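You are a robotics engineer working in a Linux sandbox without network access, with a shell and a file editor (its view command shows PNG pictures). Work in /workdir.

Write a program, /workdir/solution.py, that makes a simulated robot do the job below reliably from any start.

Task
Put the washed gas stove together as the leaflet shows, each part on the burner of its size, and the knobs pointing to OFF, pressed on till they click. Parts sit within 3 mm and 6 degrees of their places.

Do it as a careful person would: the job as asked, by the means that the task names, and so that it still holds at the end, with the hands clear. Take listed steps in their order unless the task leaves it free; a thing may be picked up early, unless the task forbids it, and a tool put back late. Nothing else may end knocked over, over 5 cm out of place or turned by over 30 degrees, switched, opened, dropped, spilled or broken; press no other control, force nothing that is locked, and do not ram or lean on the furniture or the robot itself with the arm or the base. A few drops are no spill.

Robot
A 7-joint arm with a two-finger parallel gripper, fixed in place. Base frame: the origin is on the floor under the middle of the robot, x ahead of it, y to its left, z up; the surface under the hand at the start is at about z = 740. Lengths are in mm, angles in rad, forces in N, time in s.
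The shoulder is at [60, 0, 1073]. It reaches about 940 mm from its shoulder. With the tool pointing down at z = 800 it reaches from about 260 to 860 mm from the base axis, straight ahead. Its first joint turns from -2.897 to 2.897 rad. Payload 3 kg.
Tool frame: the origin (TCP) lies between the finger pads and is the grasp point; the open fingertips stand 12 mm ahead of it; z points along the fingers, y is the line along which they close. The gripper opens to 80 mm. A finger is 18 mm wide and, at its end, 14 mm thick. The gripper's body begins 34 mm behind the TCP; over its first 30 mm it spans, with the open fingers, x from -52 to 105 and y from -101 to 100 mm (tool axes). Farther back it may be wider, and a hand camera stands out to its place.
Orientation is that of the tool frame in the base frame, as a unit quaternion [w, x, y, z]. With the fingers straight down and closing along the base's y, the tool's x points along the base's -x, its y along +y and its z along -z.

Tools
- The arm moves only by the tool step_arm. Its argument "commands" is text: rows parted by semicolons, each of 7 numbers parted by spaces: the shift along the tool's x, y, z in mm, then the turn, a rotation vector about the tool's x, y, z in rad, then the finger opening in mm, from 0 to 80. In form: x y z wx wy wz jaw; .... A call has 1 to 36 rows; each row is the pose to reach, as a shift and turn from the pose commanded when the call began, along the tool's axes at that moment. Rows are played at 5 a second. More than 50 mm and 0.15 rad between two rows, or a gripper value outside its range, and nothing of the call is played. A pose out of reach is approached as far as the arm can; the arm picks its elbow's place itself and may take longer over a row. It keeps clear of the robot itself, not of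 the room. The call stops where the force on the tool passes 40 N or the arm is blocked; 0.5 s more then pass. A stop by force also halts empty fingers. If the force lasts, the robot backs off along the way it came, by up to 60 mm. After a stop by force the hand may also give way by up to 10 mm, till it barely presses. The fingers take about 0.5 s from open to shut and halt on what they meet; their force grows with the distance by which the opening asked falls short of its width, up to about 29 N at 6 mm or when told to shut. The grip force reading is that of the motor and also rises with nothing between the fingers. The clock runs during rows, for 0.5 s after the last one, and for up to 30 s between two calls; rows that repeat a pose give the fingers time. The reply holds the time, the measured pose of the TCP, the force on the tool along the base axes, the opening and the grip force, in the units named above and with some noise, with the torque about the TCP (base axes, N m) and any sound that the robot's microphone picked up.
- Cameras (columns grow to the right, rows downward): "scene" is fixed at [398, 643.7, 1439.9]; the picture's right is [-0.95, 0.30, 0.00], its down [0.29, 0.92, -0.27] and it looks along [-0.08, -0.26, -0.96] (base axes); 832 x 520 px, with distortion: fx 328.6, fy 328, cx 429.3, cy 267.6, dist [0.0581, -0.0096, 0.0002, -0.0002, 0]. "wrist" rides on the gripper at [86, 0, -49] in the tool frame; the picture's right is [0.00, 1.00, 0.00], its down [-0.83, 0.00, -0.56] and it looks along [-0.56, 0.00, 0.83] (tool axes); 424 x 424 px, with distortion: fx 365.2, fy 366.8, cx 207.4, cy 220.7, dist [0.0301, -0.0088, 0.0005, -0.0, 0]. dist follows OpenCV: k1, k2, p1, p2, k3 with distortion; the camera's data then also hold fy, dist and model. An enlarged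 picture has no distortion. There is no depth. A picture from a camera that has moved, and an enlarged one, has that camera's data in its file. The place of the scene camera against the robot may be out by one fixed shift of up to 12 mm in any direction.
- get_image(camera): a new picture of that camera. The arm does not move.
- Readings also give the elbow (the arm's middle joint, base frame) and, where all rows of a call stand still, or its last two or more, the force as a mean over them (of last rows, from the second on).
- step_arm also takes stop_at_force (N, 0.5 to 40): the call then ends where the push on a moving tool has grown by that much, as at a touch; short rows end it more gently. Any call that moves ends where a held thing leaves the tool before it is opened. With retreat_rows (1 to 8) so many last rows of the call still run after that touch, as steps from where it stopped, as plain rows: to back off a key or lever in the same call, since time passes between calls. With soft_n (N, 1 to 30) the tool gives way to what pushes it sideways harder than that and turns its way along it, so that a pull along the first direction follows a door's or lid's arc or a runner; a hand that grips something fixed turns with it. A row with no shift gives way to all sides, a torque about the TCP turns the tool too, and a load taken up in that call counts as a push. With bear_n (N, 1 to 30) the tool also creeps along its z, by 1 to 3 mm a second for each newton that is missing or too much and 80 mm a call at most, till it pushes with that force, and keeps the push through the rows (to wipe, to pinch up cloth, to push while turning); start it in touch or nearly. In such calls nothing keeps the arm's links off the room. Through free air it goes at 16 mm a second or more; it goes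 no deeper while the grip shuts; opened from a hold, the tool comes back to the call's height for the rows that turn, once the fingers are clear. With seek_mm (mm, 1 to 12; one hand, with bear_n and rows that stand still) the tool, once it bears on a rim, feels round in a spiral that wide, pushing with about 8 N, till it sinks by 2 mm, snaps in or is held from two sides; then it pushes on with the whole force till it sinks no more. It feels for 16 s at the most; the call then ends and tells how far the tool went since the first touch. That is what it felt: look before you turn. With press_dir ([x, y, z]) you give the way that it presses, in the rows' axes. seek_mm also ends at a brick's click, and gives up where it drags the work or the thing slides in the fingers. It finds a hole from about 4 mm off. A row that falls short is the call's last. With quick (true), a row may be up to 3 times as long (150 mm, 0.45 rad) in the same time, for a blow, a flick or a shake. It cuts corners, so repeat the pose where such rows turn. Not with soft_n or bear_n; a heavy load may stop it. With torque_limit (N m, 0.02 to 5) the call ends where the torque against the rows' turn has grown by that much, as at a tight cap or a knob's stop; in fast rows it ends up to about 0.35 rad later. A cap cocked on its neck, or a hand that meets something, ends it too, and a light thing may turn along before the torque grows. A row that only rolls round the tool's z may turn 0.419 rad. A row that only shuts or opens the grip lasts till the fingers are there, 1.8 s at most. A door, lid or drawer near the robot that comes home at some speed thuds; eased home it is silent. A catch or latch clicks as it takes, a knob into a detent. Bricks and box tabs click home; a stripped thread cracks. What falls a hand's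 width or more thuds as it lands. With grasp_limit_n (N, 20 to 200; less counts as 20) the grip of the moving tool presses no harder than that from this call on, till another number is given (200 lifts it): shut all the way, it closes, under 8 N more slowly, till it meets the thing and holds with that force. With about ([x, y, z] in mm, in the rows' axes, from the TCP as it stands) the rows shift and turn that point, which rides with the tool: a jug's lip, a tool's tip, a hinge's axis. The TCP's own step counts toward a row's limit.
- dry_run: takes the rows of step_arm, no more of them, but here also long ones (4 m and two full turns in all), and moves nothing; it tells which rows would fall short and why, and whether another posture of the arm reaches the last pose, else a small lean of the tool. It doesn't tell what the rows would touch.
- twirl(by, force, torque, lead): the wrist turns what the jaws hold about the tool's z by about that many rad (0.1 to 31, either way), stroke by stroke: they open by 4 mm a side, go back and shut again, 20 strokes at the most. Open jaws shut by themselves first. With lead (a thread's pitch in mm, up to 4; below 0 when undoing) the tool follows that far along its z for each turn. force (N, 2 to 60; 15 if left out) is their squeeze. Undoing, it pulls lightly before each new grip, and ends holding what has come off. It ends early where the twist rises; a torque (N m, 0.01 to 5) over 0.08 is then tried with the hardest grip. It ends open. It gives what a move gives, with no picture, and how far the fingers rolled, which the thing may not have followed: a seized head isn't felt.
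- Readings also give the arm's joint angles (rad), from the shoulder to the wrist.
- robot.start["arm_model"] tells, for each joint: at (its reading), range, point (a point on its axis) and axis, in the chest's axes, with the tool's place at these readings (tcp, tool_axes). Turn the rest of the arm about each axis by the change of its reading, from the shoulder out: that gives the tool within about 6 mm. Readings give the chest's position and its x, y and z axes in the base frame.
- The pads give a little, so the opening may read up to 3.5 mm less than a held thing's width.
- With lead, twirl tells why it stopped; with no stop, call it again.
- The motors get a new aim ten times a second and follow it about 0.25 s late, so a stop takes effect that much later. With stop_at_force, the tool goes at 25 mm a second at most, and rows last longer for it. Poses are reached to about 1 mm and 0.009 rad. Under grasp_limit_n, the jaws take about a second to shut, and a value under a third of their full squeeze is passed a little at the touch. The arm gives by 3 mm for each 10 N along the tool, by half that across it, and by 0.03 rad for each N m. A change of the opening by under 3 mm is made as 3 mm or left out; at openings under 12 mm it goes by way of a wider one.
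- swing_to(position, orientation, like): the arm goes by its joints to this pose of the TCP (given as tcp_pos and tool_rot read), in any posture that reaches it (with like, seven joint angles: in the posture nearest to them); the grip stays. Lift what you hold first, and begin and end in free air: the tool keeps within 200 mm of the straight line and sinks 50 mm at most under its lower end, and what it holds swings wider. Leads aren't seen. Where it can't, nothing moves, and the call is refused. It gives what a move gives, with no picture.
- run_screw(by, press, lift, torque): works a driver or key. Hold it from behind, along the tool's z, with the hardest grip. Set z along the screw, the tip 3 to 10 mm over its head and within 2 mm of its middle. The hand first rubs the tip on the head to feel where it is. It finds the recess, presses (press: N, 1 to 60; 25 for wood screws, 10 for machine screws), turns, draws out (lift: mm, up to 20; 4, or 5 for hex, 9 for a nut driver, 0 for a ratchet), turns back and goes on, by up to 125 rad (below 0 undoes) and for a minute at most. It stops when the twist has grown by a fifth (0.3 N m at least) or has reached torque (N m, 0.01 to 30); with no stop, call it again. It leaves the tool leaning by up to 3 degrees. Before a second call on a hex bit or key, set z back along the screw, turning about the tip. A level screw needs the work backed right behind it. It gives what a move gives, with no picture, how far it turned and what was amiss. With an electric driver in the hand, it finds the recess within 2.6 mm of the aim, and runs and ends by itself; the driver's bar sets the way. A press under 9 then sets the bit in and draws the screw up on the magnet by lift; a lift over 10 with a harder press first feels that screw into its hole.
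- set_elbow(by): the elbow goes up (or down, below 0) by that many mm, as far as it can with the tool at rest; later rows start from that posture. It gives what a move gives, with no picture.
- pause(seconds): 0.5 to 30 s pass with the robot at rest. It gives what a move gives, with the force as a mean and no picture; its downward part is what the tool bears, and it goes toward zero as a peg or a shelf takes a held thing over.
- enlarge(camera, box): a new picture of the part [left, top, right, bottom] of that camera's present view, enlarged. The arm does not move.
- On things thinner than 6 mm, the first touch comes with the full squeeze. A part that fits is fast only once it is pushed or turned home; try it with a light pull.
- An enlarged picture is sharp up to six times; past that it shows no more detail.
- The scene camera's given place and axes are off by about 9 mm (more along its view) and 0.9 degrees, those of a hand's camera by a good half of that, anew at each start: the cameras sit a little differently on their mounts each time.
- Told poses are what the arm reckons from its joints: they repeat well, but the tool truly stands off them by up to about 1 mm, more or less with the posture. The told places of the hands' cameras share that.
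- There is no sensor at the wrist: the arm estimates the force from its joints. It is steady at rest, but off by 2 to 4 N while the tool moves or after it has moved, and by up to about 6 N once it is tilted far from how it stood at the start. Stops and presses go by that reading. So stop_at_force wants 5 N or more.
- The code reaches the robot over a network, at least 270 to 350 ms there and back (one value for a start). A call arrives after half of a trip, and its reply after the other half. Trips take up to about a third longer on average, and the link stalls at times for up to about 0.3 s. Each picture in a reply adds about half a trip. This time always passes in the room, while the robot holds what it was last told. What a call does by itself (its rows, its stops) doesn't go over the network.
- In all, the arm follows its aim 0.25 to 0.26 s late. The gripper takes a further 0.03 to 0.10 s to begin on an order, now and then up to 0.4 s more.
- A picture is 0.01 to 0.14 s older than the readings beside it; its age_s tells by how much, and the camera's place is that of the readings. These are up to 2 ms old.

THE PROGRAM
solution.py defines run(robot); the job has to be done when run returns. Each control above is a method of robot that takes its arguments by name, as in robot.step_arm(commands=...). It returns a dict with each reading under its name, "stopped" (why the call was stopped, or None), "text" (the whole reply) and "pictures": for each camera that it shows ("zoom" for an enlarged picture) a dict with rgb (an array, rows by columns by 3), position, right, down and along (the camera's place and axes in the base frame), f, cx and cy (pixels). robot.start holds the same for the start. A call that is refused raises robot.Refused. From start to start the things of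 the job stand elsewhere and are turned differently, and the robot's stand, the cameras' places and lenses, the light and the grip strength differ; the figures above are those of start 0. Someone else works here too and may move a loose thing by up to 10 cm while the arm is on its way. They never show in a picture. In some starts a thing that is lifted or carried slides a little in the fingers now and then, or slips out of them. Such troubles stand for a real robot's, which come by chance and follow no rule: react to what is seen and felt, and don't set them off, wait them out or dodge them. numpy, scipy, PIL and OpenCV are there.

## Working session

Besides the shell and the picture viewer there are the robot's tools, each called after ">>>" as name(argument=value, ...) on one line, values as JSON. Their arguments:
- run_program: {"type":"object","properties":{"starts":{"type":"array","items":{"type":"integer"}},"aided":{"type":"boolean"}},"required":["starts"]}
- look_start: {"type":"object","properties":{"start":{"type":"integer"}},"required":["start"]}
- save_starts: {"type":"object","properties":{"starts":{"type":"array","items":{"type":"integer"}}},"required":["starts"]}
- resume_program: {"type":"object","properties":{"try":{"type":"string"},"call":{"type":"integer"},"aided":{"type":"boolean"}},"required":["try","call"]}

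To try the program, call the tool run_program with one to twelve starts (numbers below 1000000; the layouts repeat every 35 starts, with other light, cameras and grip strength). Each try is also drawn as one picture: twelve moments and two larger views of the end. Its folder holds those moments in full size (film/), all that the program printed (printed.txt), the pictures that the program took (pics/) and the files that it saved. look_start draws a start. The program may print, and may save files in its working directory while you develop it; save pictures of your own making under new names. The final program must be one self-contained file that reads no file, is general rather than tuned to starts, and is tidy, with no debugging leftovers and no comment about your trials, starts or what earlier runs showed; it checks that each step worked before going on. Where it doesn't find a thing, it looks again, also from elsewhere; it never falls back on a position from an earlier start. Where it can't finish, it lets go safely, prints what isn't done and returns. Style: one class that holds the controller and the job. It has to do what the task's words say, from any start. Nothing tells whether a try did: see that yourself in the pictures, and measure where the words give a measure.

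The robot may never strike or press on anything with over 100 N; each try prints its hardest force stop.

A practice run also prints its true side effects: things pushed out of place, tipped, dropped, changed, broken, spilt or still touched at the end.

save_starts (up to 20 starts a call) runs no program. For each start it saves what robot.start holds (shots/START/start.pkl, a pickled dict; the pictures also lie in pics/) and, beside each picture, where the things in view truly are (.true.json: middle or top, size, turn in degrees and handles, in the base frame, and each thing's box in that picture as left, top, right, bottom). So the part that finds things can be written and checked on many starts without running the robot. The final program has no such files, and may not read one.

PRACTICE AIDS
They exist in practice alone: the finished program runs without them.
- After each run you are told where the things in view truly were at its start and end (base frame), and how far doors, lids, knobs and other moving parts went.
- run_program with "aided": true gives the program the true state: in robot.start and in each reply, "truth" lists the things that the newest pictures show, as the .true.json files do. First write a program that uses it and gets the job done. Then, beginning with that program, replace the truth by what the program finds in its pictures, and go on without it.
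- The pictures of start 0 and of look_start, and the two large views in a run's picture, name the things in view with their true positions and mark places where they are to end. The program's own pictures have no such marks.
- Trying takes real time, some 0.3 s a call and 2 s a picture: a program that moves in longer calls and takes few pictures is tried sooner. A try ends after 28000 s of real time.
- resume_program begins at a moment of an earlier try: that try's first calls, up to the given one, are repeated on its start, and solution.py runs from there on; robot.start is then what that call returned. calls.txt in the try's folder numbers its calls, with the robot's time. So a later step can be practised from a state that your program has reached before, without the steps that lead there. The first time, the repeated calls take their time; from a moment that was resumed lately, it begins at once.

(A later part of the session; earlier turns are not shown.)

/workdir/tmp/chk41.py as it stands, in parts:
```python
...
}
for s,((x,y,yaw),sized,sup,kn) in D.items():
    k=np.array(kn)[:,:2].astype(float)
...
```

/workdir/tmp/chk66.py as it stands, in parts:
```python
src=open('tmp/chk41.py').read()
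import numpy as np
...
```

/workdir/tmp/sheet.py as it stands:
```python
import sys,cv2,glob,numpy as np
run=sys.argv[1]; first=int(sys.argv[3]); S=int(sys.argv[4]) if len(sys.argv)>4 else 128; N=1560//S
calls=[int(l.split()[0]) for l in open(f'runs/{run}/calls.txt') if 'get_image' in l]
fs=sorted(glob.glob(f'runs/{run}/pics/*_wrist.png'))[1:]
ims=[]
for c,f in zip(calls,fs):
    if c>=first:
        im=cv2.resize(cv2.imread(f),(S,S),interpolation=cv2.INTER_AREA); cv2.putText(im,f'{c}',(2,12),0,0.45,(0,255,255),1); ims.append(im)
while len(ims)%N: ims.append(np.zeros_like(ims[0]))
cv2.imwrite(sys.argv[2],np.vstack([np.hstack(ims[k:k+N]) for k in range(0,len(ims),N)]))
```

>>> run_program(starts=[263,264,265,266,267,268,269,270,271,272,273])

```text
start 263: the program ran to its end; ended at 959 s after 352 calls; force stops 0; side effects: none; picture: runs/067_start263/film.png
truly, at the start (base frame, mm): gas stove middle [536.0, 293.0, 782.0], turned -45.0 degrees; large drip dish middle [945.0, -54.0, 754.0], turned -45.0 degrees; large burner crown middle [329.0, 654.0, 758.0], turned -45.0 degrees; large burner cap middle [838.0, 11.0, 755.0], turned -45.0 degrees; pan support middle [85.0, 594.0, 775.0], turned -45.0 degrees; small drip dish middle [836.0, -164.0, 754.0], turned -45.0 degrees; small burner crown middle [138.0, 477.0, 758.0], turned -45.0 degrees; small burner cap middle [827.0, 120.0, 755.0], turned -45.0 degrees; pan support middle [262.0, 537.0, 775.0], turned -30.0 degrees; medium drip dish middle [696.0, -73.0, 754.0], turned 106.0 degrees; medium burner crown middle [187.0, 385.0, 758.0], turned 135.0 degrees; medium burner cap middle [764.0, 71.0, 755.0], turned -45.0 degrees; pan support middle [205.0, 714.0, 775.0], turned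 -15.0 degrees; stove knob middle [385.0, 591.0, 761.0], turned -45.0 degrees; stove knob middle [909.0, 196.0, 758.0], turned -55.0 degrees; stove knob middle [887.0, 74.0, 761.0], turned -60.0 degrees
truly, at the end (base frame, mm): gas stove middle [536.0, 293.0, 782.0], turned -45.0 degrees; large drip dish middle [434.0, 431.0, 812.0], turned -54.0 degrees; large burner crown middle [433.0, 431.0, 826.0], turned -60.0 degrees; large burner cap middle [434.0, 431.0, 837.0], turned 60.0 degrees; pan support middle [434.0, 431.0, 833.0], turned -134.0 degrees; small drip dish middle [555.0, 311.0, 812.0], turned 52.0 degrees; small burner crown middle [555.0, 311.0, 826.0], turned -90.0 degrees; small burner cap middle [554.0, 312.0, 837.0], turned -74.0 degrees; pan support middle [675.0, 191.0, 833.0], turned -134.0 degrees; medium drip dish middle [676.0, 193.0, 812.0], turned 65.0 degrees; medium burner crown middle [676.0, 192.0, 826.0], turned 91.0 degrees; medium burner cap middle [676.0, 192.0, 837.0], turned -89.0 degrees; pan support middle [554.0, 312.0, 833.0], turned -44.0 degrees; stove knob middle [584.0, 99.0, 823.0], turned -45.0 degrees; stove knob middle [342.0, 338.0, 823.0], turned -45.0 degrees; stove knob middle [463.0, 219.0, 823.0], turned -45.0 degrees
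The stove is put together.

start 264: the program ran to its end; ended at 887 s after 324 calls; force stops 0; side effects: none; picture: runs/067_start264/film.png
truly, at the start (base frame, mm): gas stove middle [417.0, 389.0, 782.0], turned -45.0 degrees; large drip dish middle [839.0, 52.0, 754.0], turned -45.0 degrees; large burner crown middle [223.0, 760.0, 758.0], turned -45.0 degrees; large burner cap middle [706.0, 100.0, 755.0], turned 144.0 degrees; pan support middle [-21.0, 700.0, 775.0], turned -45.0 degrees; small drip dish middle [689.0, -84.0, 754.0], turned 134.0 degrees; small burner crown middle [12.0, 540.0, 754.0], turned -69.0 degrees; small burner cap middle [721.0, 226.0, 755.0], turned -45.0 degrees; pan support middle [155.0, 643.0, 775.0], turned -30.0 degrees; medium drip dish middle [573.0, 33.0, 754.0], turned 1.0 degrees; medium burner crown middle [93.0, 525.0, 758.0], turned -45.0 degrees; medium burner cap middle [658.0, 177.0, 755.0], turned -45.0 degrees; pan support middle [99.0, 820.0, 775.0], turned -15.0 degrees; stove knob middle [303.0, 723.0, 761.0], turned 47.0 degrees; stove knob middle [776.0, 281.0, 761.0], turned -158.0 degrees; stove knob middle [690.0, 372.0, 753.0], turned -128.0 degrees
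truly, at the end (base frame, mm): gas stove middle [417.0, 389.0, 782.0], turned -45.0 degrees; large drip dish middle [316.0, 528.0, 812.0], turned -159.0 degrees; large burner crown middle [315.0, 528.0, 826.0], turned -105.0 degrees; large burner cap middle [315.0, 528.0, 837.0], turned 144.0 degrees; pan support middle [436.0, 407.0, 833.0], turned -135.0 degrees; small drip dish middle [436.0, 408.0, 812.0], turned 53.0 degrees; small burner crown middle [435.0, 407.0, 826.0], turned -123.0 degrees; small burner cap middle [436.0, 407.0, 837.0], turned -88.0 degrees; pan support middle [555.0, 287.0, 833.0], turned -135.0 degrees; medium drip dish middle [557.0, 288.0, 812.0], turned -48.0 degrees; medium burner crown middle [556.0, 287.0, 826.0], turned -150.0 degrees; medium burner cap middle [556.0, 287.0, 837.0], turned -90.0 degrees; pan support middle [315.0, 527.0, 833.0], turned 45.0 degrees; stove knob middle [464.0, 195.0, 823.0], turned -45.0 degrees; stove knob middle [344.0, 315.0, 823.0], turned -45.0 degrees; stove knob middle [223.0, 436.0, 823.0], turned -45.0 degrees
The stove is put together.

start 265: the program ran to its end; ended at 883 s after 327 calls; force stops 0; side effects: none; picture: runs/067_start265/film.png
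truly, at the start (base frame, mm): gas stove middle [417.0, 318.0, 782.0], turned -45.0 degrees; large drip dish middle [839.0, -19.0, 754.0], turned -45.0 degrees; large burner crown middle [223.0, 689.0, 758.0], turned -45.0 degrees; large burner cap middle [732.0, 46.0, 755.0], turned -45.0 degrees; pan support middle [-21.0, 629.0, 775.0], turned -45.0 degrees; small drip dish middle [718.0, -158.0, 754.0], turned -39.0 degrees; small burner crown middle [32.0, 513.0, 758.0], turned -45.0 degrees; small burner cap middle [721.0, 156.0, 755.0], turned -45.0 degrees; pan support middle [156.0, 573.0, 775.0], turned -30.0 degrees; medium drip dish middle [612.0, -18.0, 754.0], turned -45.0 degrees; medium burner crown middle [93.0, 454.0, 758.0], turned -45.0 degrees; medium burner cap middle [658.0, 106.0, 755.0], turned -45.0 degrees; pan support middle [99.0, 750.0, 775.0], turned -15.0 degrees; stove knob middle [298.0, 624.0, 761.0], turned 37.0 degrees; stove knob middle [902.0, 84.0, 761.0], turned -36.0 degrees; stove knob middle [805.0, 164.0, 761.0], turned -15.0 degrees
truly, at the end (base frame, mm): gas stove middle [417.0, 318.0, 782.0], turned -45.0 degrees; large drip dish middle [317.0, 457.0, 812.0], turned -159.0 degrees; large burner crown middle [316.0, 457.0, 826.0], turned -75.0 degrees; large burner cap middle [317.0, 457.0, 837.0], turned 15.0 degrees; pan support middle [435.0, 336.0, 833.0], turned -135.0 degrees; small drip dish middle [436.0, 336.0, 812.0], turned -79.0 degrees; small burner crown middle [436.0, 337.0, 826.0], turned -105.0 degrees; small burner cap middle [436.0, 337.0, 837.0], turned -90.0 degrees; pan support middle [557.0, 217.0, 833.0], turned -134.0 degrees; medium drip dish middle [556.0, 217.0, 812.0], turned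 -86.0 degrees; medium burner crown middle [556.0, 216.0, 826.0], turned -120.0 degrees; medium burner cap middle [556.0, 217.0, 837.0], turned -45.0 degrees; pan support middle [315.0, 456.0, 833.0], turned 45.0 degrees; stove knob middle [223.0, 365.0, 823.0], turned -45.0 degrees; stove knob middle [344.0, 245.0, 823.0], turned -45.0 degrees; stove knob middle [464.0, 124.0, 823.0], turned -45.0 degrees
The stove is put together.

start 266: the program ran to its end; ended at 975 s after 363 calls; force stops 0; side effects: none; picture: runs/067_start266/film.png
truly, at the start (base frame, mm): gas stove middle [401.0, 371.0, 782.0], turned -45.0 degrees; large drip dish middle [839.0, 52.0, 754.0], turned -45.0 degrees; large burner crown middle [223.0, 760.0, 758.0], turned -45.0 degrees; large burner cap middle [732.0, 117.0, 755.0], turned -45.0 degrees; pan support middle [-21.0, 700.0, 775.0], turned -45.0 degrees; small drip dish middle [730.0, -58.0, 754.0], turned -45.0 degrees; small burner crown middle [19.0, 558.0, 758.0], turned -72.0 degrees; small burner cap middle [721.0, 226.0, 755.0], turned -45.0 degrees; pan support middle [156.0, 643.0, 775.0], turned -30.0 degrees; medium drip dish middle [612.0, 53.0, 754.0], turned -45.0 degrees; medium burner crown middle [93.0, 525.0, 758.0], turned -45.0 degrees; medium burner cap middle [658.0, 177.0, 755.0], turned -45.0 degrees; pan support middle [99.0, 820.0, 775.0], turned -15.0 degrees; stove knob middle [311.0, 700.0, 761.0], turned -48.0 degrees; stove knob middle [891.0, 143.0, 761.0], turned 6.0 degrees; stove knob middle [784.0, 319.0, 759.0], turned -55.0 degrees
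truly, at the end (base frame, mm): gas stove middle [401.0, 371.0, 782.0], turned -45.0 degrees; large drip dish middle [301.0, 510.0, 812.0], turned 53.0 degrees; large burner crown middle [301.0, 510.0, 826.0], turned -106.0 degrees; large burner cap middle [302.0, 511.0, 837.0], turned -78.0 degrees; pan support middle [301.0, 511.0, 833.0], turned -136.0 degrees; small drip dish middle [420.0, 390.0, 812.0], turned -136.0 degrees; small burner crown middle [420.0, 389.0, 826.0], turned -103.0 degrees; small burner cap middle [421.0, 389.0, 837.0], turned -91.0 degrees; pan support middle [539.0, 268.0, 833.0], turned -136.0 degrees; medium drip dish middle [539.0, 268.0, 812.0], turned -79.0 degrees; medium burner crown middle [539.0, 268.0, 826.0], turned -60.0 degrees; medium burner cap middle [539.0, 268.0, 837.0], turned -91.0 degrees; pan support middle [419.0, 389.0, 833.0], turned 44.0 degrees; stove knob middle [327.0, 298.0, 823.0], turned -45.0 degrees; stove knob middle [446.0, 177.0, 823.0], turned -46.0 degrees; stove knob middle [208.0, 419.0, 823.0], turned -46.0 degrees
The stove is put together.

start 267: the program ran to its end; ended at 974 s after 351 calls; force stops 0; side effects: none; picture: runs/067_start267/film.png
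truly, at the start (base frame, mm): gas stove middle [470.0, -170.0, 782.0], turned -90.0 degrees; large drip dish middle [536.0, -710.0, 754.0], turned -89.0 degrees; large burner crown middle [595.0, 230.0, 758.0], turned -90.0 degrees; large burner cap middle [504.0, -588.0, 755.0], turned -89.0 degrees; pan support middle [380.0, 360.0, 775.0], turned -90.0 degrees; small drip dish middle [381.0, -712.0, 754.0], turned -89.0 degrees; small burner crown middle [335.0, 240.0, 758.0], turned -90.0 degrees; small burner cap middle [574.0, -503.0, 755.0], turned -89.0 degrees; pan support middle [465.0, 195.0, 775.0], turned -75.0 degrees; medium drip dish middle [327.0, -537.0, 754.0], turned -57.0 degrees; medium burner crown middle [337.0, 155.0, 758.0], turned -90.0 degrees; medium burner cap middle [493.0, -493.0, 755.0], turned -89.0 degrees; pan support middle [550.0, 360.0, 775.0], turned -60.0 degrees; stove knob middle [590.0, 145.0, 761.0], turned -90.0 degrees; stove knob middle [656.0, -625.0, 761.0], turned 88.0 degrees; stove knob middle [666.0, -505.0, 761.0], turned -144.0 degrees
truly, at the end (base frame, mm): gas stove middle [470.0, -170.0, 782.0], turned -90.0 degrees; large drip dish middle [496.0, 0.0, 812.0], turned 156.0 degrees; large burner crown middle [495.0, 0.0, 826.0], turned -30.0 degrees; large burner cap middle [495.0, 0.0, 837.0], turned -179.0 degrees; pan support middle [496.0, -170.0, 833.0], turned -180.0 degrees; small drip dish middle [496.0, -170.0, 812.0], turned 1.0 degrees; small burner crown middle [496.0, -170.0, 826.0], turned -150.0 degrees; small burner cap middle [496.0, -169.0, 837.0], turned -134.0 degrees; pan support middle [497.0, -340.0, 833.0], turned 180.0 degrees; medium drip dish middle [497.0, -340.0, 812.0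], turned -101.0 degrees; medium burner crown middle [496.0, -340.0, 826.0], turned -180.0 degrees; medium burner cap middle [496.0, -339.0, 837.0], turned -74.0 degrees; pan support middle [497.0, 1.0, 833.0], turned -90.0 degrees; stove knob middle [366.0, -340.0, 823.0], turned -90.0 degrees; stove knob middle [366.0, -170.0, 823.0], turned -90.0 degrees; stove knob middle [366.0, 0.0, 823.0], turned -90.0 degrees
The stove is put together.

start 268: the program ran to its end; ended at 919 s after 334 calls; force stops 0; side effects: none; picture: runs/067_start268/film.png
truly, at the start (base frame, mm): gas stove middle [417.0, 318.0, 782.0], turned -45.0 degrees; large drip dish middle [839.0, -19.0, 754.0], turned -45.0 degrees; large burner crown middle [223.0, 689.0, 758.0], turned -45.0 degrees; large burner cap middle [715.0, 37.0, 755.0], turned -45.0 degrees; pan support middle [-21.0, 629.0, 775.0], turned -45.0 degrees; small drip dish middle [704.0, -160.0, 754.0], turned -30.0 degrees; small burner crown middle [32.0, 513.0, 758.0], turned -45.0 degrees; small burner cap middle [740.0, 128.0, 755.0], turned 50.0 degrees; pan support middle [156.0, 573.0, 775.0], turned -30.0 degrees; medium drip dish middle [612.0, -18.0, 754.0], turned -45.0 degrees; medium burner crown middle [93.0, 454.0, 758.0], turned -45.0 degrees; medium burner cap middle [668.0, 99.0, 755.0], turned 50.0 degrees; pan support middle [99.0, 750.0, 775.0], turned -15.0 degrees; stove knob middle [279.0, 626.0, 761.0], turned -45.0 degrees; stove knob middle [804.0, 155.0, 761.0], turned 165.0 degrees; stove knob middle [771.0, 217.0, 761.0], turned -168.0 degrees
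truly, at the end (base frame, mm): gas stove middle [417.0, 318.0, 782.0], turned -45.0 degrees; large drip dish middle [316.0, 457.0, 812.0], turned 90.0 degrees; large burner crown middle [315.0, 456.0, 826.0], turned -30.0 degrees; large burner cap middle [315.0, 456.0, 837.0], turned 15.0 degrees; pan support middle [435.0, 337.0, 833.0], turned -135.0 degrees; small drip dish middle [436.0, 337.0, 812.0], turned -120.0 degrees; small burner crown middle [435.0, 337.0, 826.0], turned -46.0 degrees; small burner cap middle [436.0, 337.0, 837.0], turned 5.0 degrees; pan support middle [555.0, 217.0, 833.0], turned -135.0 degrees; medium drip dish middle [556.0, 217.0, 812.0], turned -68.0 degrees; medium burner crown middle [556.0, 216.0, 826.0], turned -120.0 degrees; medium burner cap middle [556.0, 216.0, 837.0], turned 5.0 degrees; pan support middle [315.0, 457.0, 833.0], turned 45.0 degrees; stove knob middle [464.0, 124.0, 823.0], turned -45.0 degrees; stove knob middle [344.0, 245.0, 823.0], turned -45.0 degrees; stove knob middle [223.0, 365.0, 823.0], turned -45.0 degrees
The stove is put together.

start 269: the program ran to its end; ended at 928 s after 343 calls; force stops 0; side effects: none; picture: runs/067_start269/film.png
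truly, at the start (base frame, mm): gas stove middle [470.0, -70.0, 782.0], turned -90.0 degrees; large drip dish middle [530.0, -607.0, 754.0], turned -90.0 degrees; large burner crown middle [595.0, 330.0, 758.0], turned -90.0 degrees; large burner cap middle [500.0, -485.0, 755.0], turned -90.0 degrees; pan support middle [380.0, 460.0, 775.0], turned -90.0 degrees; small drip dish middle [375.0, -607.0, 754.0], turned -90.0 degrees; small burner crown middle [335.0, 340.0, 758.0], turned -90.0 degrees; small burner cap middle [570.0, -400.0, 755.0], turned -90.0 degrees; pan support middle [465.0, 295.0, 775.0], turned -75.0 degrees; medium drip dish middle [338.0, -426.0, 754.0], turned 151.0 degrees; medium burner crown middle [317.0, 267.0, 758.0], turned 127.0 degrees; medium burner cap middle [490.0, -390.0, 755.0], turned -90.0 degrees; pan support middle [550.0, 460.0, 775.0], turned -60.0 degrees; stove knob middle [616.0, 255.0, 761.0], turned 60.0 degrees; stove knob middle [662.0, -471.0, 761.0], turned -122.0 degrees; stove knob middle [656.0, -532.0, 761.0], turned -23.0 degrees
truly, at the end (base frame, mm): gas stove middle [470.0, -70.0, 782.0], turned -90.0 degrees; large drip dish middle [496.0, 100.0, 812.0], turned 9.0 degrees; large burner crown middle [496.0, 99.0, 826.0], turned -75.0 degrees; large burner cap middle [496.0, 100.0, 837.0], turned 180.0 degrees; pan support middle [495.0, -70.0, 833.0], turned -180.0 degrees; small drip dish middle [496.0, -70.0, 812.0], turned 174.0 degrees; small burner crown middle [496.0, -70.0, 826.0], turned 179.0 degrees; small burner cap middle [497.0, -70.0, 837.0], turned -75.0 degrees; pan support middle [497.0, -241.0, 833.0], turned -180.0 degrees; medium drip dish middle [497.0, -241.0, 812.0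], turned 97.0 degrees; medium burner crown middle [496.0, -241.0, 826.0], turned 38.0 degrees; medium burner cap middle [496.0, -241.0, 837.0], turned -75.0 degrees; pan support middle [496.0, 100.0, 833.0], turned 0.0 degrees; stove knob middle [366.0, -70.0, 823.0], turned -90.0 degrees; stove knob middle [366.0, 100.0, 823.0], turned -90.0 degrees; stove knob middle [366.0, -240.0, 823.0], turned -90.0 degrees
The stove is put together.

start 270: the program ran to its end; ended at 896 s after 327 calls; force stops 0; side effects: none; picture: runs/067_start270/film.png
truly, at the start (base frame, mm): gas stove middle [439.0, 336.0, 782.0], turned -45.0 degrees; large drip dish middle [875.0, 16.0, 754.0], turned -45.0 degrees; large burner crown middle [250.0, 708.0, 758.0], turned -47.0 degrees; large burner cap middle [767.0, 81.0, 755.0], turned -45.0 degrees; pan support middle [4.0, 658.0, 775.0], turned -47.0 degrees; small drip dish middle [765.0, -93.0, 754.0], turned -45.0 degrees; small burner crown middle [52.0, 540.0, 758.0], turned -47.0 degrees; small burner cap middle [757.0, 191.0, 755.0], turned -45.0 degrees; pan support middle [178.0, 595.0, 775.0], turned -32.0 degrees; medium drip dish middle [622.0, 17.0, 754.0], turned -121.0 degrees; medium burner crown middle [111.0, 478.0, 758.0], turned -47.0 degrees; medium burner cap middle [693.0, 141.0, 755.0], turned -45.0 degrees; pan support middle [129.0, 774.0, 775.0], turned -17.0 degrees; stove knob middle [304.0, 642.0, 761.0], turned -47.0 degrees; stove knob middle [907.0, 114.0, 761.0], turned 46.0 degrees; stove knob middle [821.0, 169.0, 761.0], turned 83.0 degrees
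truly, at the end (base frame, mm): gas stove middle [439.0, 336.0, 782.0], turned -45.0 degrees; large drip dish middle [337.0, 474.0, 812.0], turned -128.0 degrees; large burner crown middle [336.0, 474.0, 826.0], turned -77.0 degrees; large burner cap middle [335.0, 475.0, 837.0], turned -75.0 degrees; pan support middle [337.0, 474.0, 833.0], turned -135.0 degrees; small drip dish middle [458.0, 355.0, 812.0], turned -126.0 degrees; small burner crown middle [457.0, 355.0, 826.0], turned -47.0 degrees; small burner cap middle [457.0, 355.0, 837.0], turned -89.0 degrees; pan support middle [578.0, 235.0, 833.0], turned -134.0 degrees; medium drip dish middle [579.0, 236.0, 812.0], turned -129.0 degrees; medium burner crown middle [578.0, 235.0, 826.0], turned 103.0 degrees; medium burner cap middle [579.0, 236.0, 837.0], turned -44.0 degrees; pan support middle [458.0, 354.0, 833.0], turned 46.0 degrees; stove knob middle [245.0, 381.0, 823.0], turned -45.0 degrees; stove knob middle [487.0, 143.0, 823.0], turned -45.0 degrees; stove knob middle [366.0, 262.0, 823.0], turned -44.0 degrees
The stove is put together.

start 271: the program ran to its end; ended at 938 s after 341 calls; force stops 0; side effects: none; picture: runs/067_start271/film.png
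truly, at the start (base frame, mm): gas stove middle [417.0, 389.0, 782.0], turned -45.0 degrees; large drip dish middle [839.0, 52.0, 754.0], turned -45.0 degrees; large burner crown middle [223.0, 760.0, 758.0], turned -45.0 degrees; large burner cap middle [732.0, 117.0, 755.0], turned -45.0 degrees; pan support middle [-21.0, 700.0, 775.0], turned -45.0 degrees; small drip dish middle [730.0, -58.0, 754.0], turned -45.0 degrees; small burner crown middle [32.0, 583.0, 758.0], turned -45.0 degrees; small burner cap middle [702.0, 238.0, 755.0], turned -156.0 degrees; pan support middle [155.0, 643.0, 775.0], turned -30.0 degrees; medium drip dish middle [612.0, 53.0, 754.0], turned -45.0 degrees; medium burner crown middle [93.0, 525.0, 758.0], turned -45.0 degrees; medium burner cap middle [658.0, 177.0, 755.0], turned -45.0 degrees; pan support middle [99.0, 820.0, 775.0], turned -15.0 degrees; stove knob middle [279.0, 697.0, 761.0], turned -45.0 degrees; stove knob middle [810.0, 266.0, 761.0], turned -92.0 degrees; stove knob middle [727.0, 357.0, 753.0], turned 160.0 degrees
truly, at the end (base frame, mm): gas stove middle [417.0, 389.0, 782.0], turned -45.0 degrees; large drip dish middle [316.0, 527.0, 812.0], turned -159.0 degrees; large burner crown middle [315.0, 528.0, 826.0], turned -105.0 degrees; large burner cap middle [315.0, 527.0, 837.0], turned -45.0 degrees; pan support middle [436.0, 408.0, 833.0], turned -135.0 degrees; small drip dish middle [436.0, 408.0, 812.0], turned -135.0 degrees; small burner crown middle [436.0, 407.0, 826.0], turned 15.0 degrees; small burner cap middle [436.0, 407.0, 837.0], turned -156.0 degrees; pan support middle [556.0, 287.0, 833.0], turned -134.0 degrees; medium drip dish middle [556.0, 288.0, 812.0], turned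 -57.0 degrees; medium burner crown middle [557.0, 287.0, 826.0], turned -151.0 degrees; medium burner cap middle [557.0, 287.0, 837.0], turned -46.0 degrees; pan support middle [316.0, 528.0, 833.0], turned 45.0 degrees; stove knob middle [344.0, 315.0, 823.0], turned -45.0 degrees; stove knob middle [223.0, 436.0, 823.0], turned -45.0 degrees; stove knob middle [464.0, 195.0, 823.0], turned -45.0 degrees
The stove is put together.

start 272: the program ran to its end; ended at 966 s after 356 calls; force stops 0; side effects: none; picture: runs/067_start272/film.png
truly, at the start (base frame, mm): gas stove middle [488.0, 318.0, 782.0], turned -45.0 degrees; large drip dish middle [910.0, -19.0, 754.0], turned -45.0 degrees; large burner crown middle [293.0, 689.0, 758.0], turned -45.0 degrees; large burner cap middle [803.0, 46.0, 755.0], turned -45.0 degrees; pan support middle [49.0, 629.0, 775.0], turned -45.0 degrees; small drip dish middle [800.0, -129.0, 754.0], turned -45.0 degrees; small burner crown middle [78.0, 496.0, 758.0], turned -161.0 degrees; small burner cap middle [782.0, 170.0, 755.0], turned 35.0 degrees; pan support middle [226.0, 573.0, 775.0], turned -30.0 degrees; medium drip dish middle [668.0, -61.0, 754.0], turned -45.0 degrees; medium burner crown middle [164.0, 454.0, 758.0], turned -45.0 degrees; medium burner cap middle [728.0, 106.0, 755.0], turned -45.0 degrees; pan support middle [170.0, 750.0, 775.0], turned -15.0 degrees; stove knob middle [350.0, 626.0, 761.0], turned -45.0 degrees; stove knob middle [907.0, 155.0, 761.0], turned 54.0 degrees; stove knob middle [880.0, 89.0, 761.0], turned -54.0 degrees
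truly, at the end (base frame, mm): gas stove middle [488.0, 318.0, 782.0], turned -45.0 degrees; large drip dish middle [386.0, 456.0, 812.0], turned 82.0 degrees; large burner crown middle [386.0, 457.0, 826.0], turned -76.0 degrees; large burner cap middle [386.0, 457.0, 837.0], turned -90.0 degrees; pan support middle [386.0, 458.0, 833.0], turned -135.0 degrees; small drip dish middle [506.0, 337.0, 812.0], turned -127.0 degrees; small burner crown middle [506.0, 337.0, 826.0], turned 109.0 degrees; small burner cap middle [506.0, 337.0, 837.0], turned 36.0 degrees; pan support middle [506.0, 337.0, 833.0], turned -45.0 degrees; medium drip dish middle [627.0, 217.0, 812.0], turned -90.0 degrees; medium burner crown middle [627.0, 216.0, 826.0], turned -150.0 degrees; medium burner cap middle [626.0, 217.0, 837.0], turned -75.0 degrees; pan support middle [627.0, 217.0, 833.0], turned -45.0 degrees; stove knob middle [414.0, 245.0, 823.0], turned -45.0 degrees; stove knob middle [294.0, 365.0, 823.0], turned -45.0 degrees; stove knob middle [535.0, 125.0, 823.0], turned -45.0 degrees
The stove is put together.

start 273: the program ran to its end; ended at 839 s after 311 calls; force stops 0; side effects: none; picture: runs/067_start273/film.png
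truly, at the start (base frame, mm): gas stove middle [470.0, 80.0, 782.0], turned -90.0 degrees; large drip dish middle [545.0, -467.0, 754.0], turned -79.0 degrees; large burner crown middle [599.0, 477.0, 758.0], turned -91.0 degrees; large burner cap middle [502.0, -332.0, 755.0], turned -90.0 degrees; pan support middle [386.0, 611.0, 775.0], turned -91.0 degrees; small drip dish middle [376.0, -453.0, 754.0], turned -90.0 degrees; small burner crown middle [339.0, 492.0, 758.0], turned -91.0 degrees; small burner cap middle [572.0, -248.0, 755.0], turned -90.0 degrees; pan support middle [468.0, 444.0, 775.0], turned -76.0 degrees; medium drip dish middle [325.0, -282.0, 754.0], turned -94.0 degrees; medium burner crown middle [326.0, 403.0, 758.0], turned -123.0 degrees; medium burner cap middle [492.0, -237.0, 755.0], turned -90.0 degrees; pan support middle [556.0, 608.0, 775.0], turned -61.0 degrees; stove knob middle [661.0, -421.0, 761.0], turned -25.0 degrees; stove knob middle [642.0, -236.0, 761.0], turned 169.0 degrees; drip dish board middle [486.0, -362.0, 744.0], turned -90.0 degrees
truly, at the end (base frame, mm): gas stove middle [470.0, 80.0, 782.0], turned -90.0 degrees; large drip dish middle [497.0, 251.0, 812.0], turned 30.0 degrees; large burner crown middle [496.0, 251.0, 826.0], turned -46.0 degrees; large burner cap middle [496.0, 251.0, 837.0], turned 180.0 degrees; pan support middle [496.0, 250.0, 833.0], turned -90.0 degrees; small drip dish middle [496.0, 81.0, 812.0], turned -135.0 degrees; small burner crown middle [496.0, 80.0, 826.0], turned -77.0 degrees; small burner cap middle [497.0, 80.0, 837.0], turned -91.0 degrees; pan support middle [496.0, -91.0, 833.0], turned -90.0 degrees; medium drip dish middle [496.0, -91.0, 812.0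], turned -129.0 degrees; medium burner crown middle [496.0, -91.0, 826.0], turned 149.0 degrees; medium burner cap middle [495.0, -90.0, 837.0], turned -75.0 degrees; pan support middle [497.0, 79.0, 833.0], turned 1.0 degrees; stove knob middle [366.0, -90.0, 823.0], turned -90.0 degrees; stove knob middle [366.0, 250.0, 823.0], turned -90.0 degrees; stove knob middle [366.0, 80.0, 823.0], turned -90.0 degrees
The stove is put together.
```

```bash
cd /workdir && export OMP_NUM_THREADS=1 && md5sum solution.py tmp/final_v6.py runs/067_start273/solution.py; cat > tmp/chk67.py <<'E'
src=open('tmp/chk41.py').read()
import numpy as np
D={
263:((536,293,-45),[(434,431),(433,431),(434,431),(555,311),(555,311),(554,312),(676,193),(676,192),(676,192)],[(434,431,-134),(675,191,-134),(554,312,-44)],[(584,99,-45),(342,338,-45),(463,219,-45)]),
264:((417,389,-45),[(316,528),(315,528),(315,528),(436,408),(435,407),(436,407),(557,288),(556,287),(556,287)],[(436,407,-135),(555,287,-135),(315,527,45)],[(464,195,-45),(344,315,-45),(223,436,-45)]),
265:((417,318,-45),[(317,457),(316,457),(317,457),(436,336),(436,337),(436,337),(556,217),(556,216),(556,217)],[(435,336,-135),(557,217,-134),(315,456,45)],[(223,365,-45),(344,245,-45),(464,124,-45)]),
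266:((401,371,-45),[(301,510),(301,510),(302,511),(420,390),(420,389),(421,389),(539,268),(539,268),(539,268)],[(301,511,-136),(539,268,-136),(419,389,44)],[(327,298,-45),(446,177,-46),(208,419,-46)]),
267:((470,-170,-90),[(496,0),(495,0),(495,0),(496,-170),(496,-170),(496,-169),(497,-340),(496,-340),(496,-339)],[(496,-170,-180),(497,-340,180),(497,1,-90)],[(366,-340,-90),(366,-170,-90),(366,0,-90)]),
268:((417,318,-45),[(316,457),(315,456),(315,456),(436,337),(435,337),(436,337),(556,217),(556,216),(556,216)],[(435,337,-135),(555,217,-135),(315,457,45)],[(464,124,-45),(344,245,-45),(223,365,-45)]),
269:((470,-70,-90),[(496,100),(496,99),(496,100),(496,-70),(496,-70),(497,-70),(497,-241),(496,-241),(496,-241)],[(495,-70,-180),(497,-241,-180),(496,100,0)],[(366,-70,-90),(366,100,-90),(366,-240,-90)]),
270:((439,336,-45),[(337,474),(336,474),(335,475),(458,355),(457,355),(457,355),(579,236),(578,235),(579,236)],[(337,474,-135),(578,235,-134),(458,354,46)],[(245,381,-45),(487,143,-45),(366,262,-44)]),
271:((417,389,-45),[(316,527),(315,528),(315,527),(436,408),(436,407),(436,407),(556,288),(557,287),(557,287)],[(436,408,-135),(556,287,-134),(316,528,45)],[(344,315,-45),(223,436,-45),(464,195,-45)]),
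272:((488,318,-45),[(386,456),(386,457),(386,457),(506,337),(506,337),(506,337),(627,217),(627,216),(626,217)],[(386,458,-135),(506,337,-45),(627,217,-45)],[(414,245,-45),(294,365,-45),(535,125,-45)]),
273:((470,80,-90),[(497,251),(496,251),(496,251),(496,81),(496,80),(497,80),(496,-91),(496,-91),(495,-90)],[(496,250,-90),(496,-91,-90),(497,79,1)],[(366,-90,-90),(366,250,-90),(366,80,-90)]),
}
exec(src[src.index('for s,((x'):].replace('k[2]','k[-1]'))
E
python3 tmp/chk67.py; python3 tmp/sheet.py 067_start266 tmp/s266.png 40 118; python3 tmp/sheet.py 066_start257 tmp/s257.png 40 118; cat runs/06[567]_start*/printed.txt | sort | uniq -c; cat runs/06[567]_start*/calls.txt | awk '{$1="";$2="";print}' | sort | uniq -c
```

```text
10255a83835e860fd423c2cb5d3d751d  solution.py
10255a83835e860fd423c2cb5d3d751d  tmp/final_v6.py
10255a83835e860fd423c2cb5d3d751d  runs/067_start273/solution.py
263 worst mm: sized 1.2 supports 1.1 knobs 0.6; worst turn 1 deg; supports on [0, 1, 2]
264 worst mm: sized 1.6 supports 0.7 knobs 0.7; worst turn 0 deg; supports on [0, 1, 2]
265 worst mm: sized 1.9 supports 1.6 knobs 0.8; worst turn 1 deg; supports on [0, 1, 2]
266 worst mm: sized 1.8 supports 0.9 knobs 0.5; worst turn 1 deg; supports on [0, 1, 2]
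267 worst mm: sized 1.0 supports 1.4 knobs 0.0; worst turn 0 deg; supports on [0, 1, 2]
268 worst mm: sized 0.9 supports 1.0 knobs 0.8; worst turn 0 deg; supports on [0, 1, 2]
269 worst mm: sized 1.4 supports 1.4 knobs 0.0; worst turn 0 deg; supports on [0, 1, 2]
270 worst mm: sized 1.6 supports 1.0 knobs 0.5; worst turn 1 deg; supports on [0, 1, 2]
271 worst mm: sized 1.4 supports 0.9 knobs 0.7; worst turn 1 deg; supports on [0, 1, 2]
272 worst mm: sized 1.0 supports 1.6 knobs 0.9; worst turn 0 deg; supports on [0, 1, 2]
273 worst mm: sized 1.4 supports 1.4 knobs 0.0; worst turn 1 deg; supports on [0, 1, 2]
     35 The stove is put together.
   3957   s get_image
    142   s set_elbow
   7811   s step_arm
     60   s swing_to
```

View /workdir/runs/067_start273/film.png

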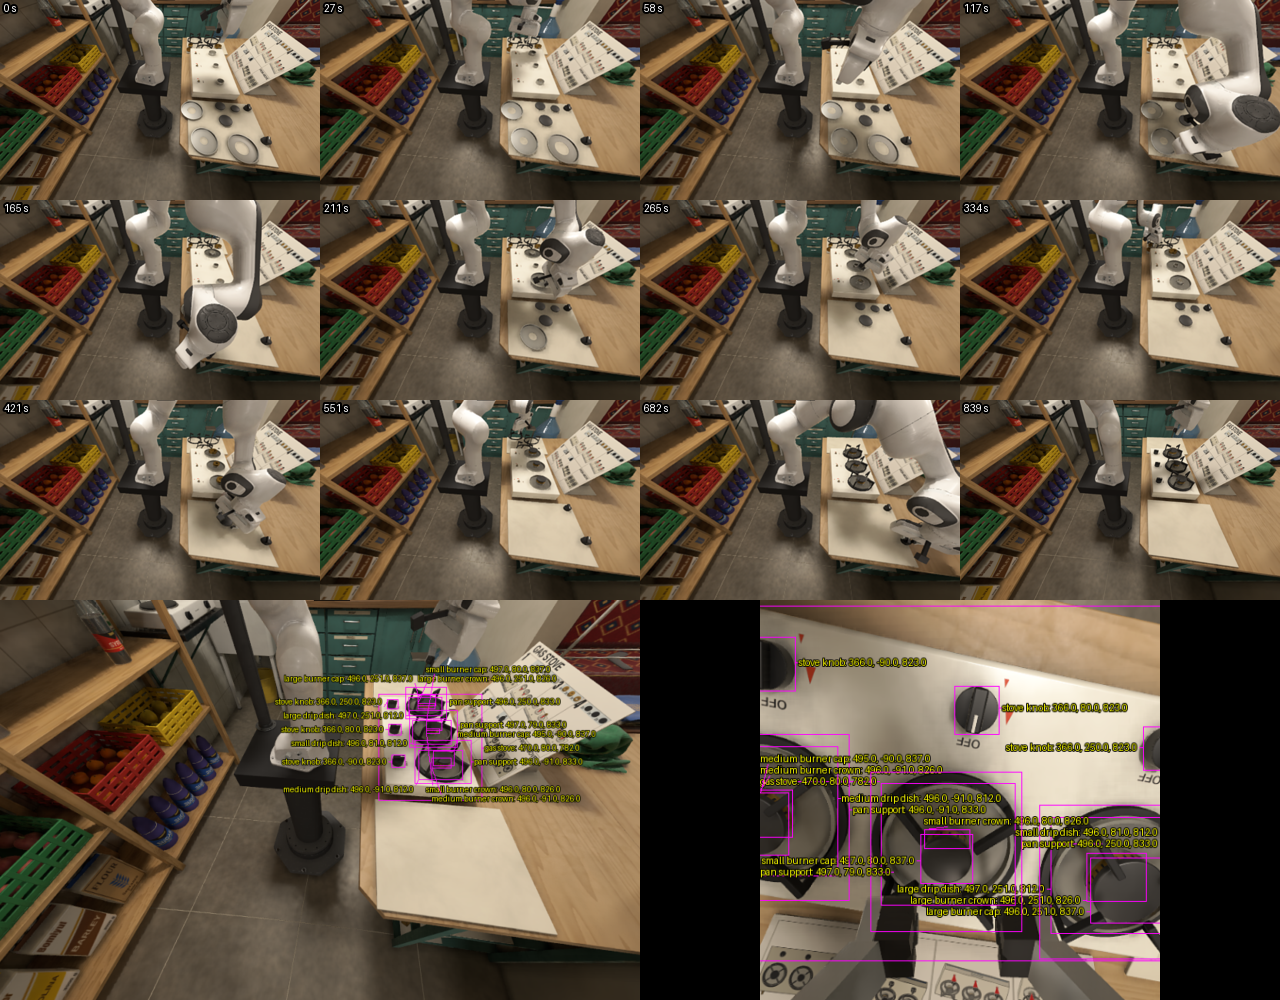

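View /workdir/tmp/s266.png

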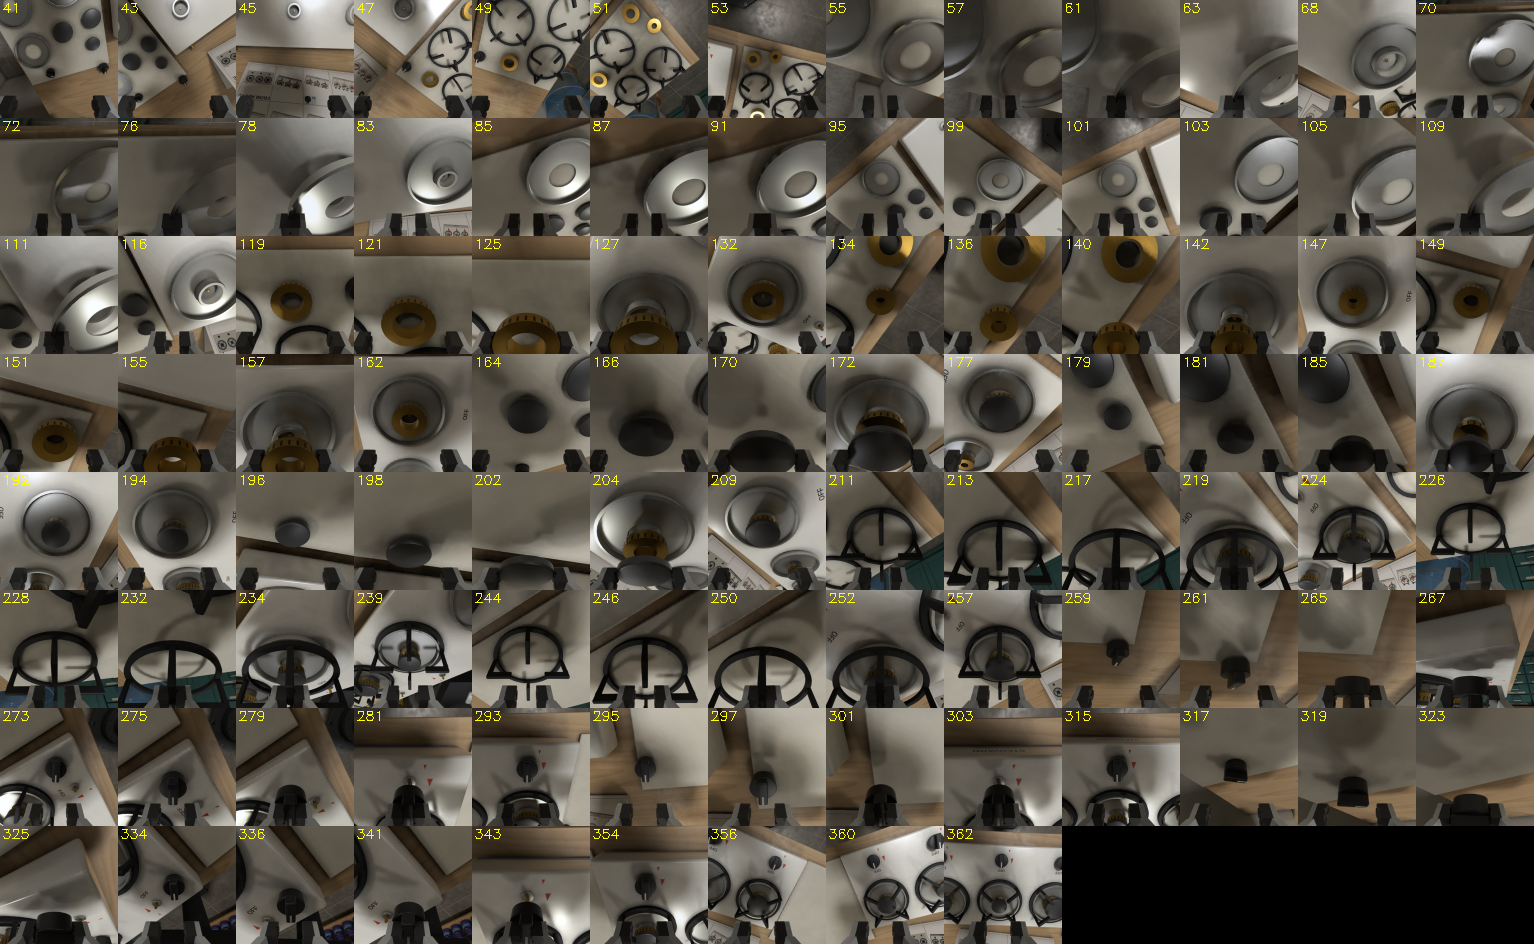

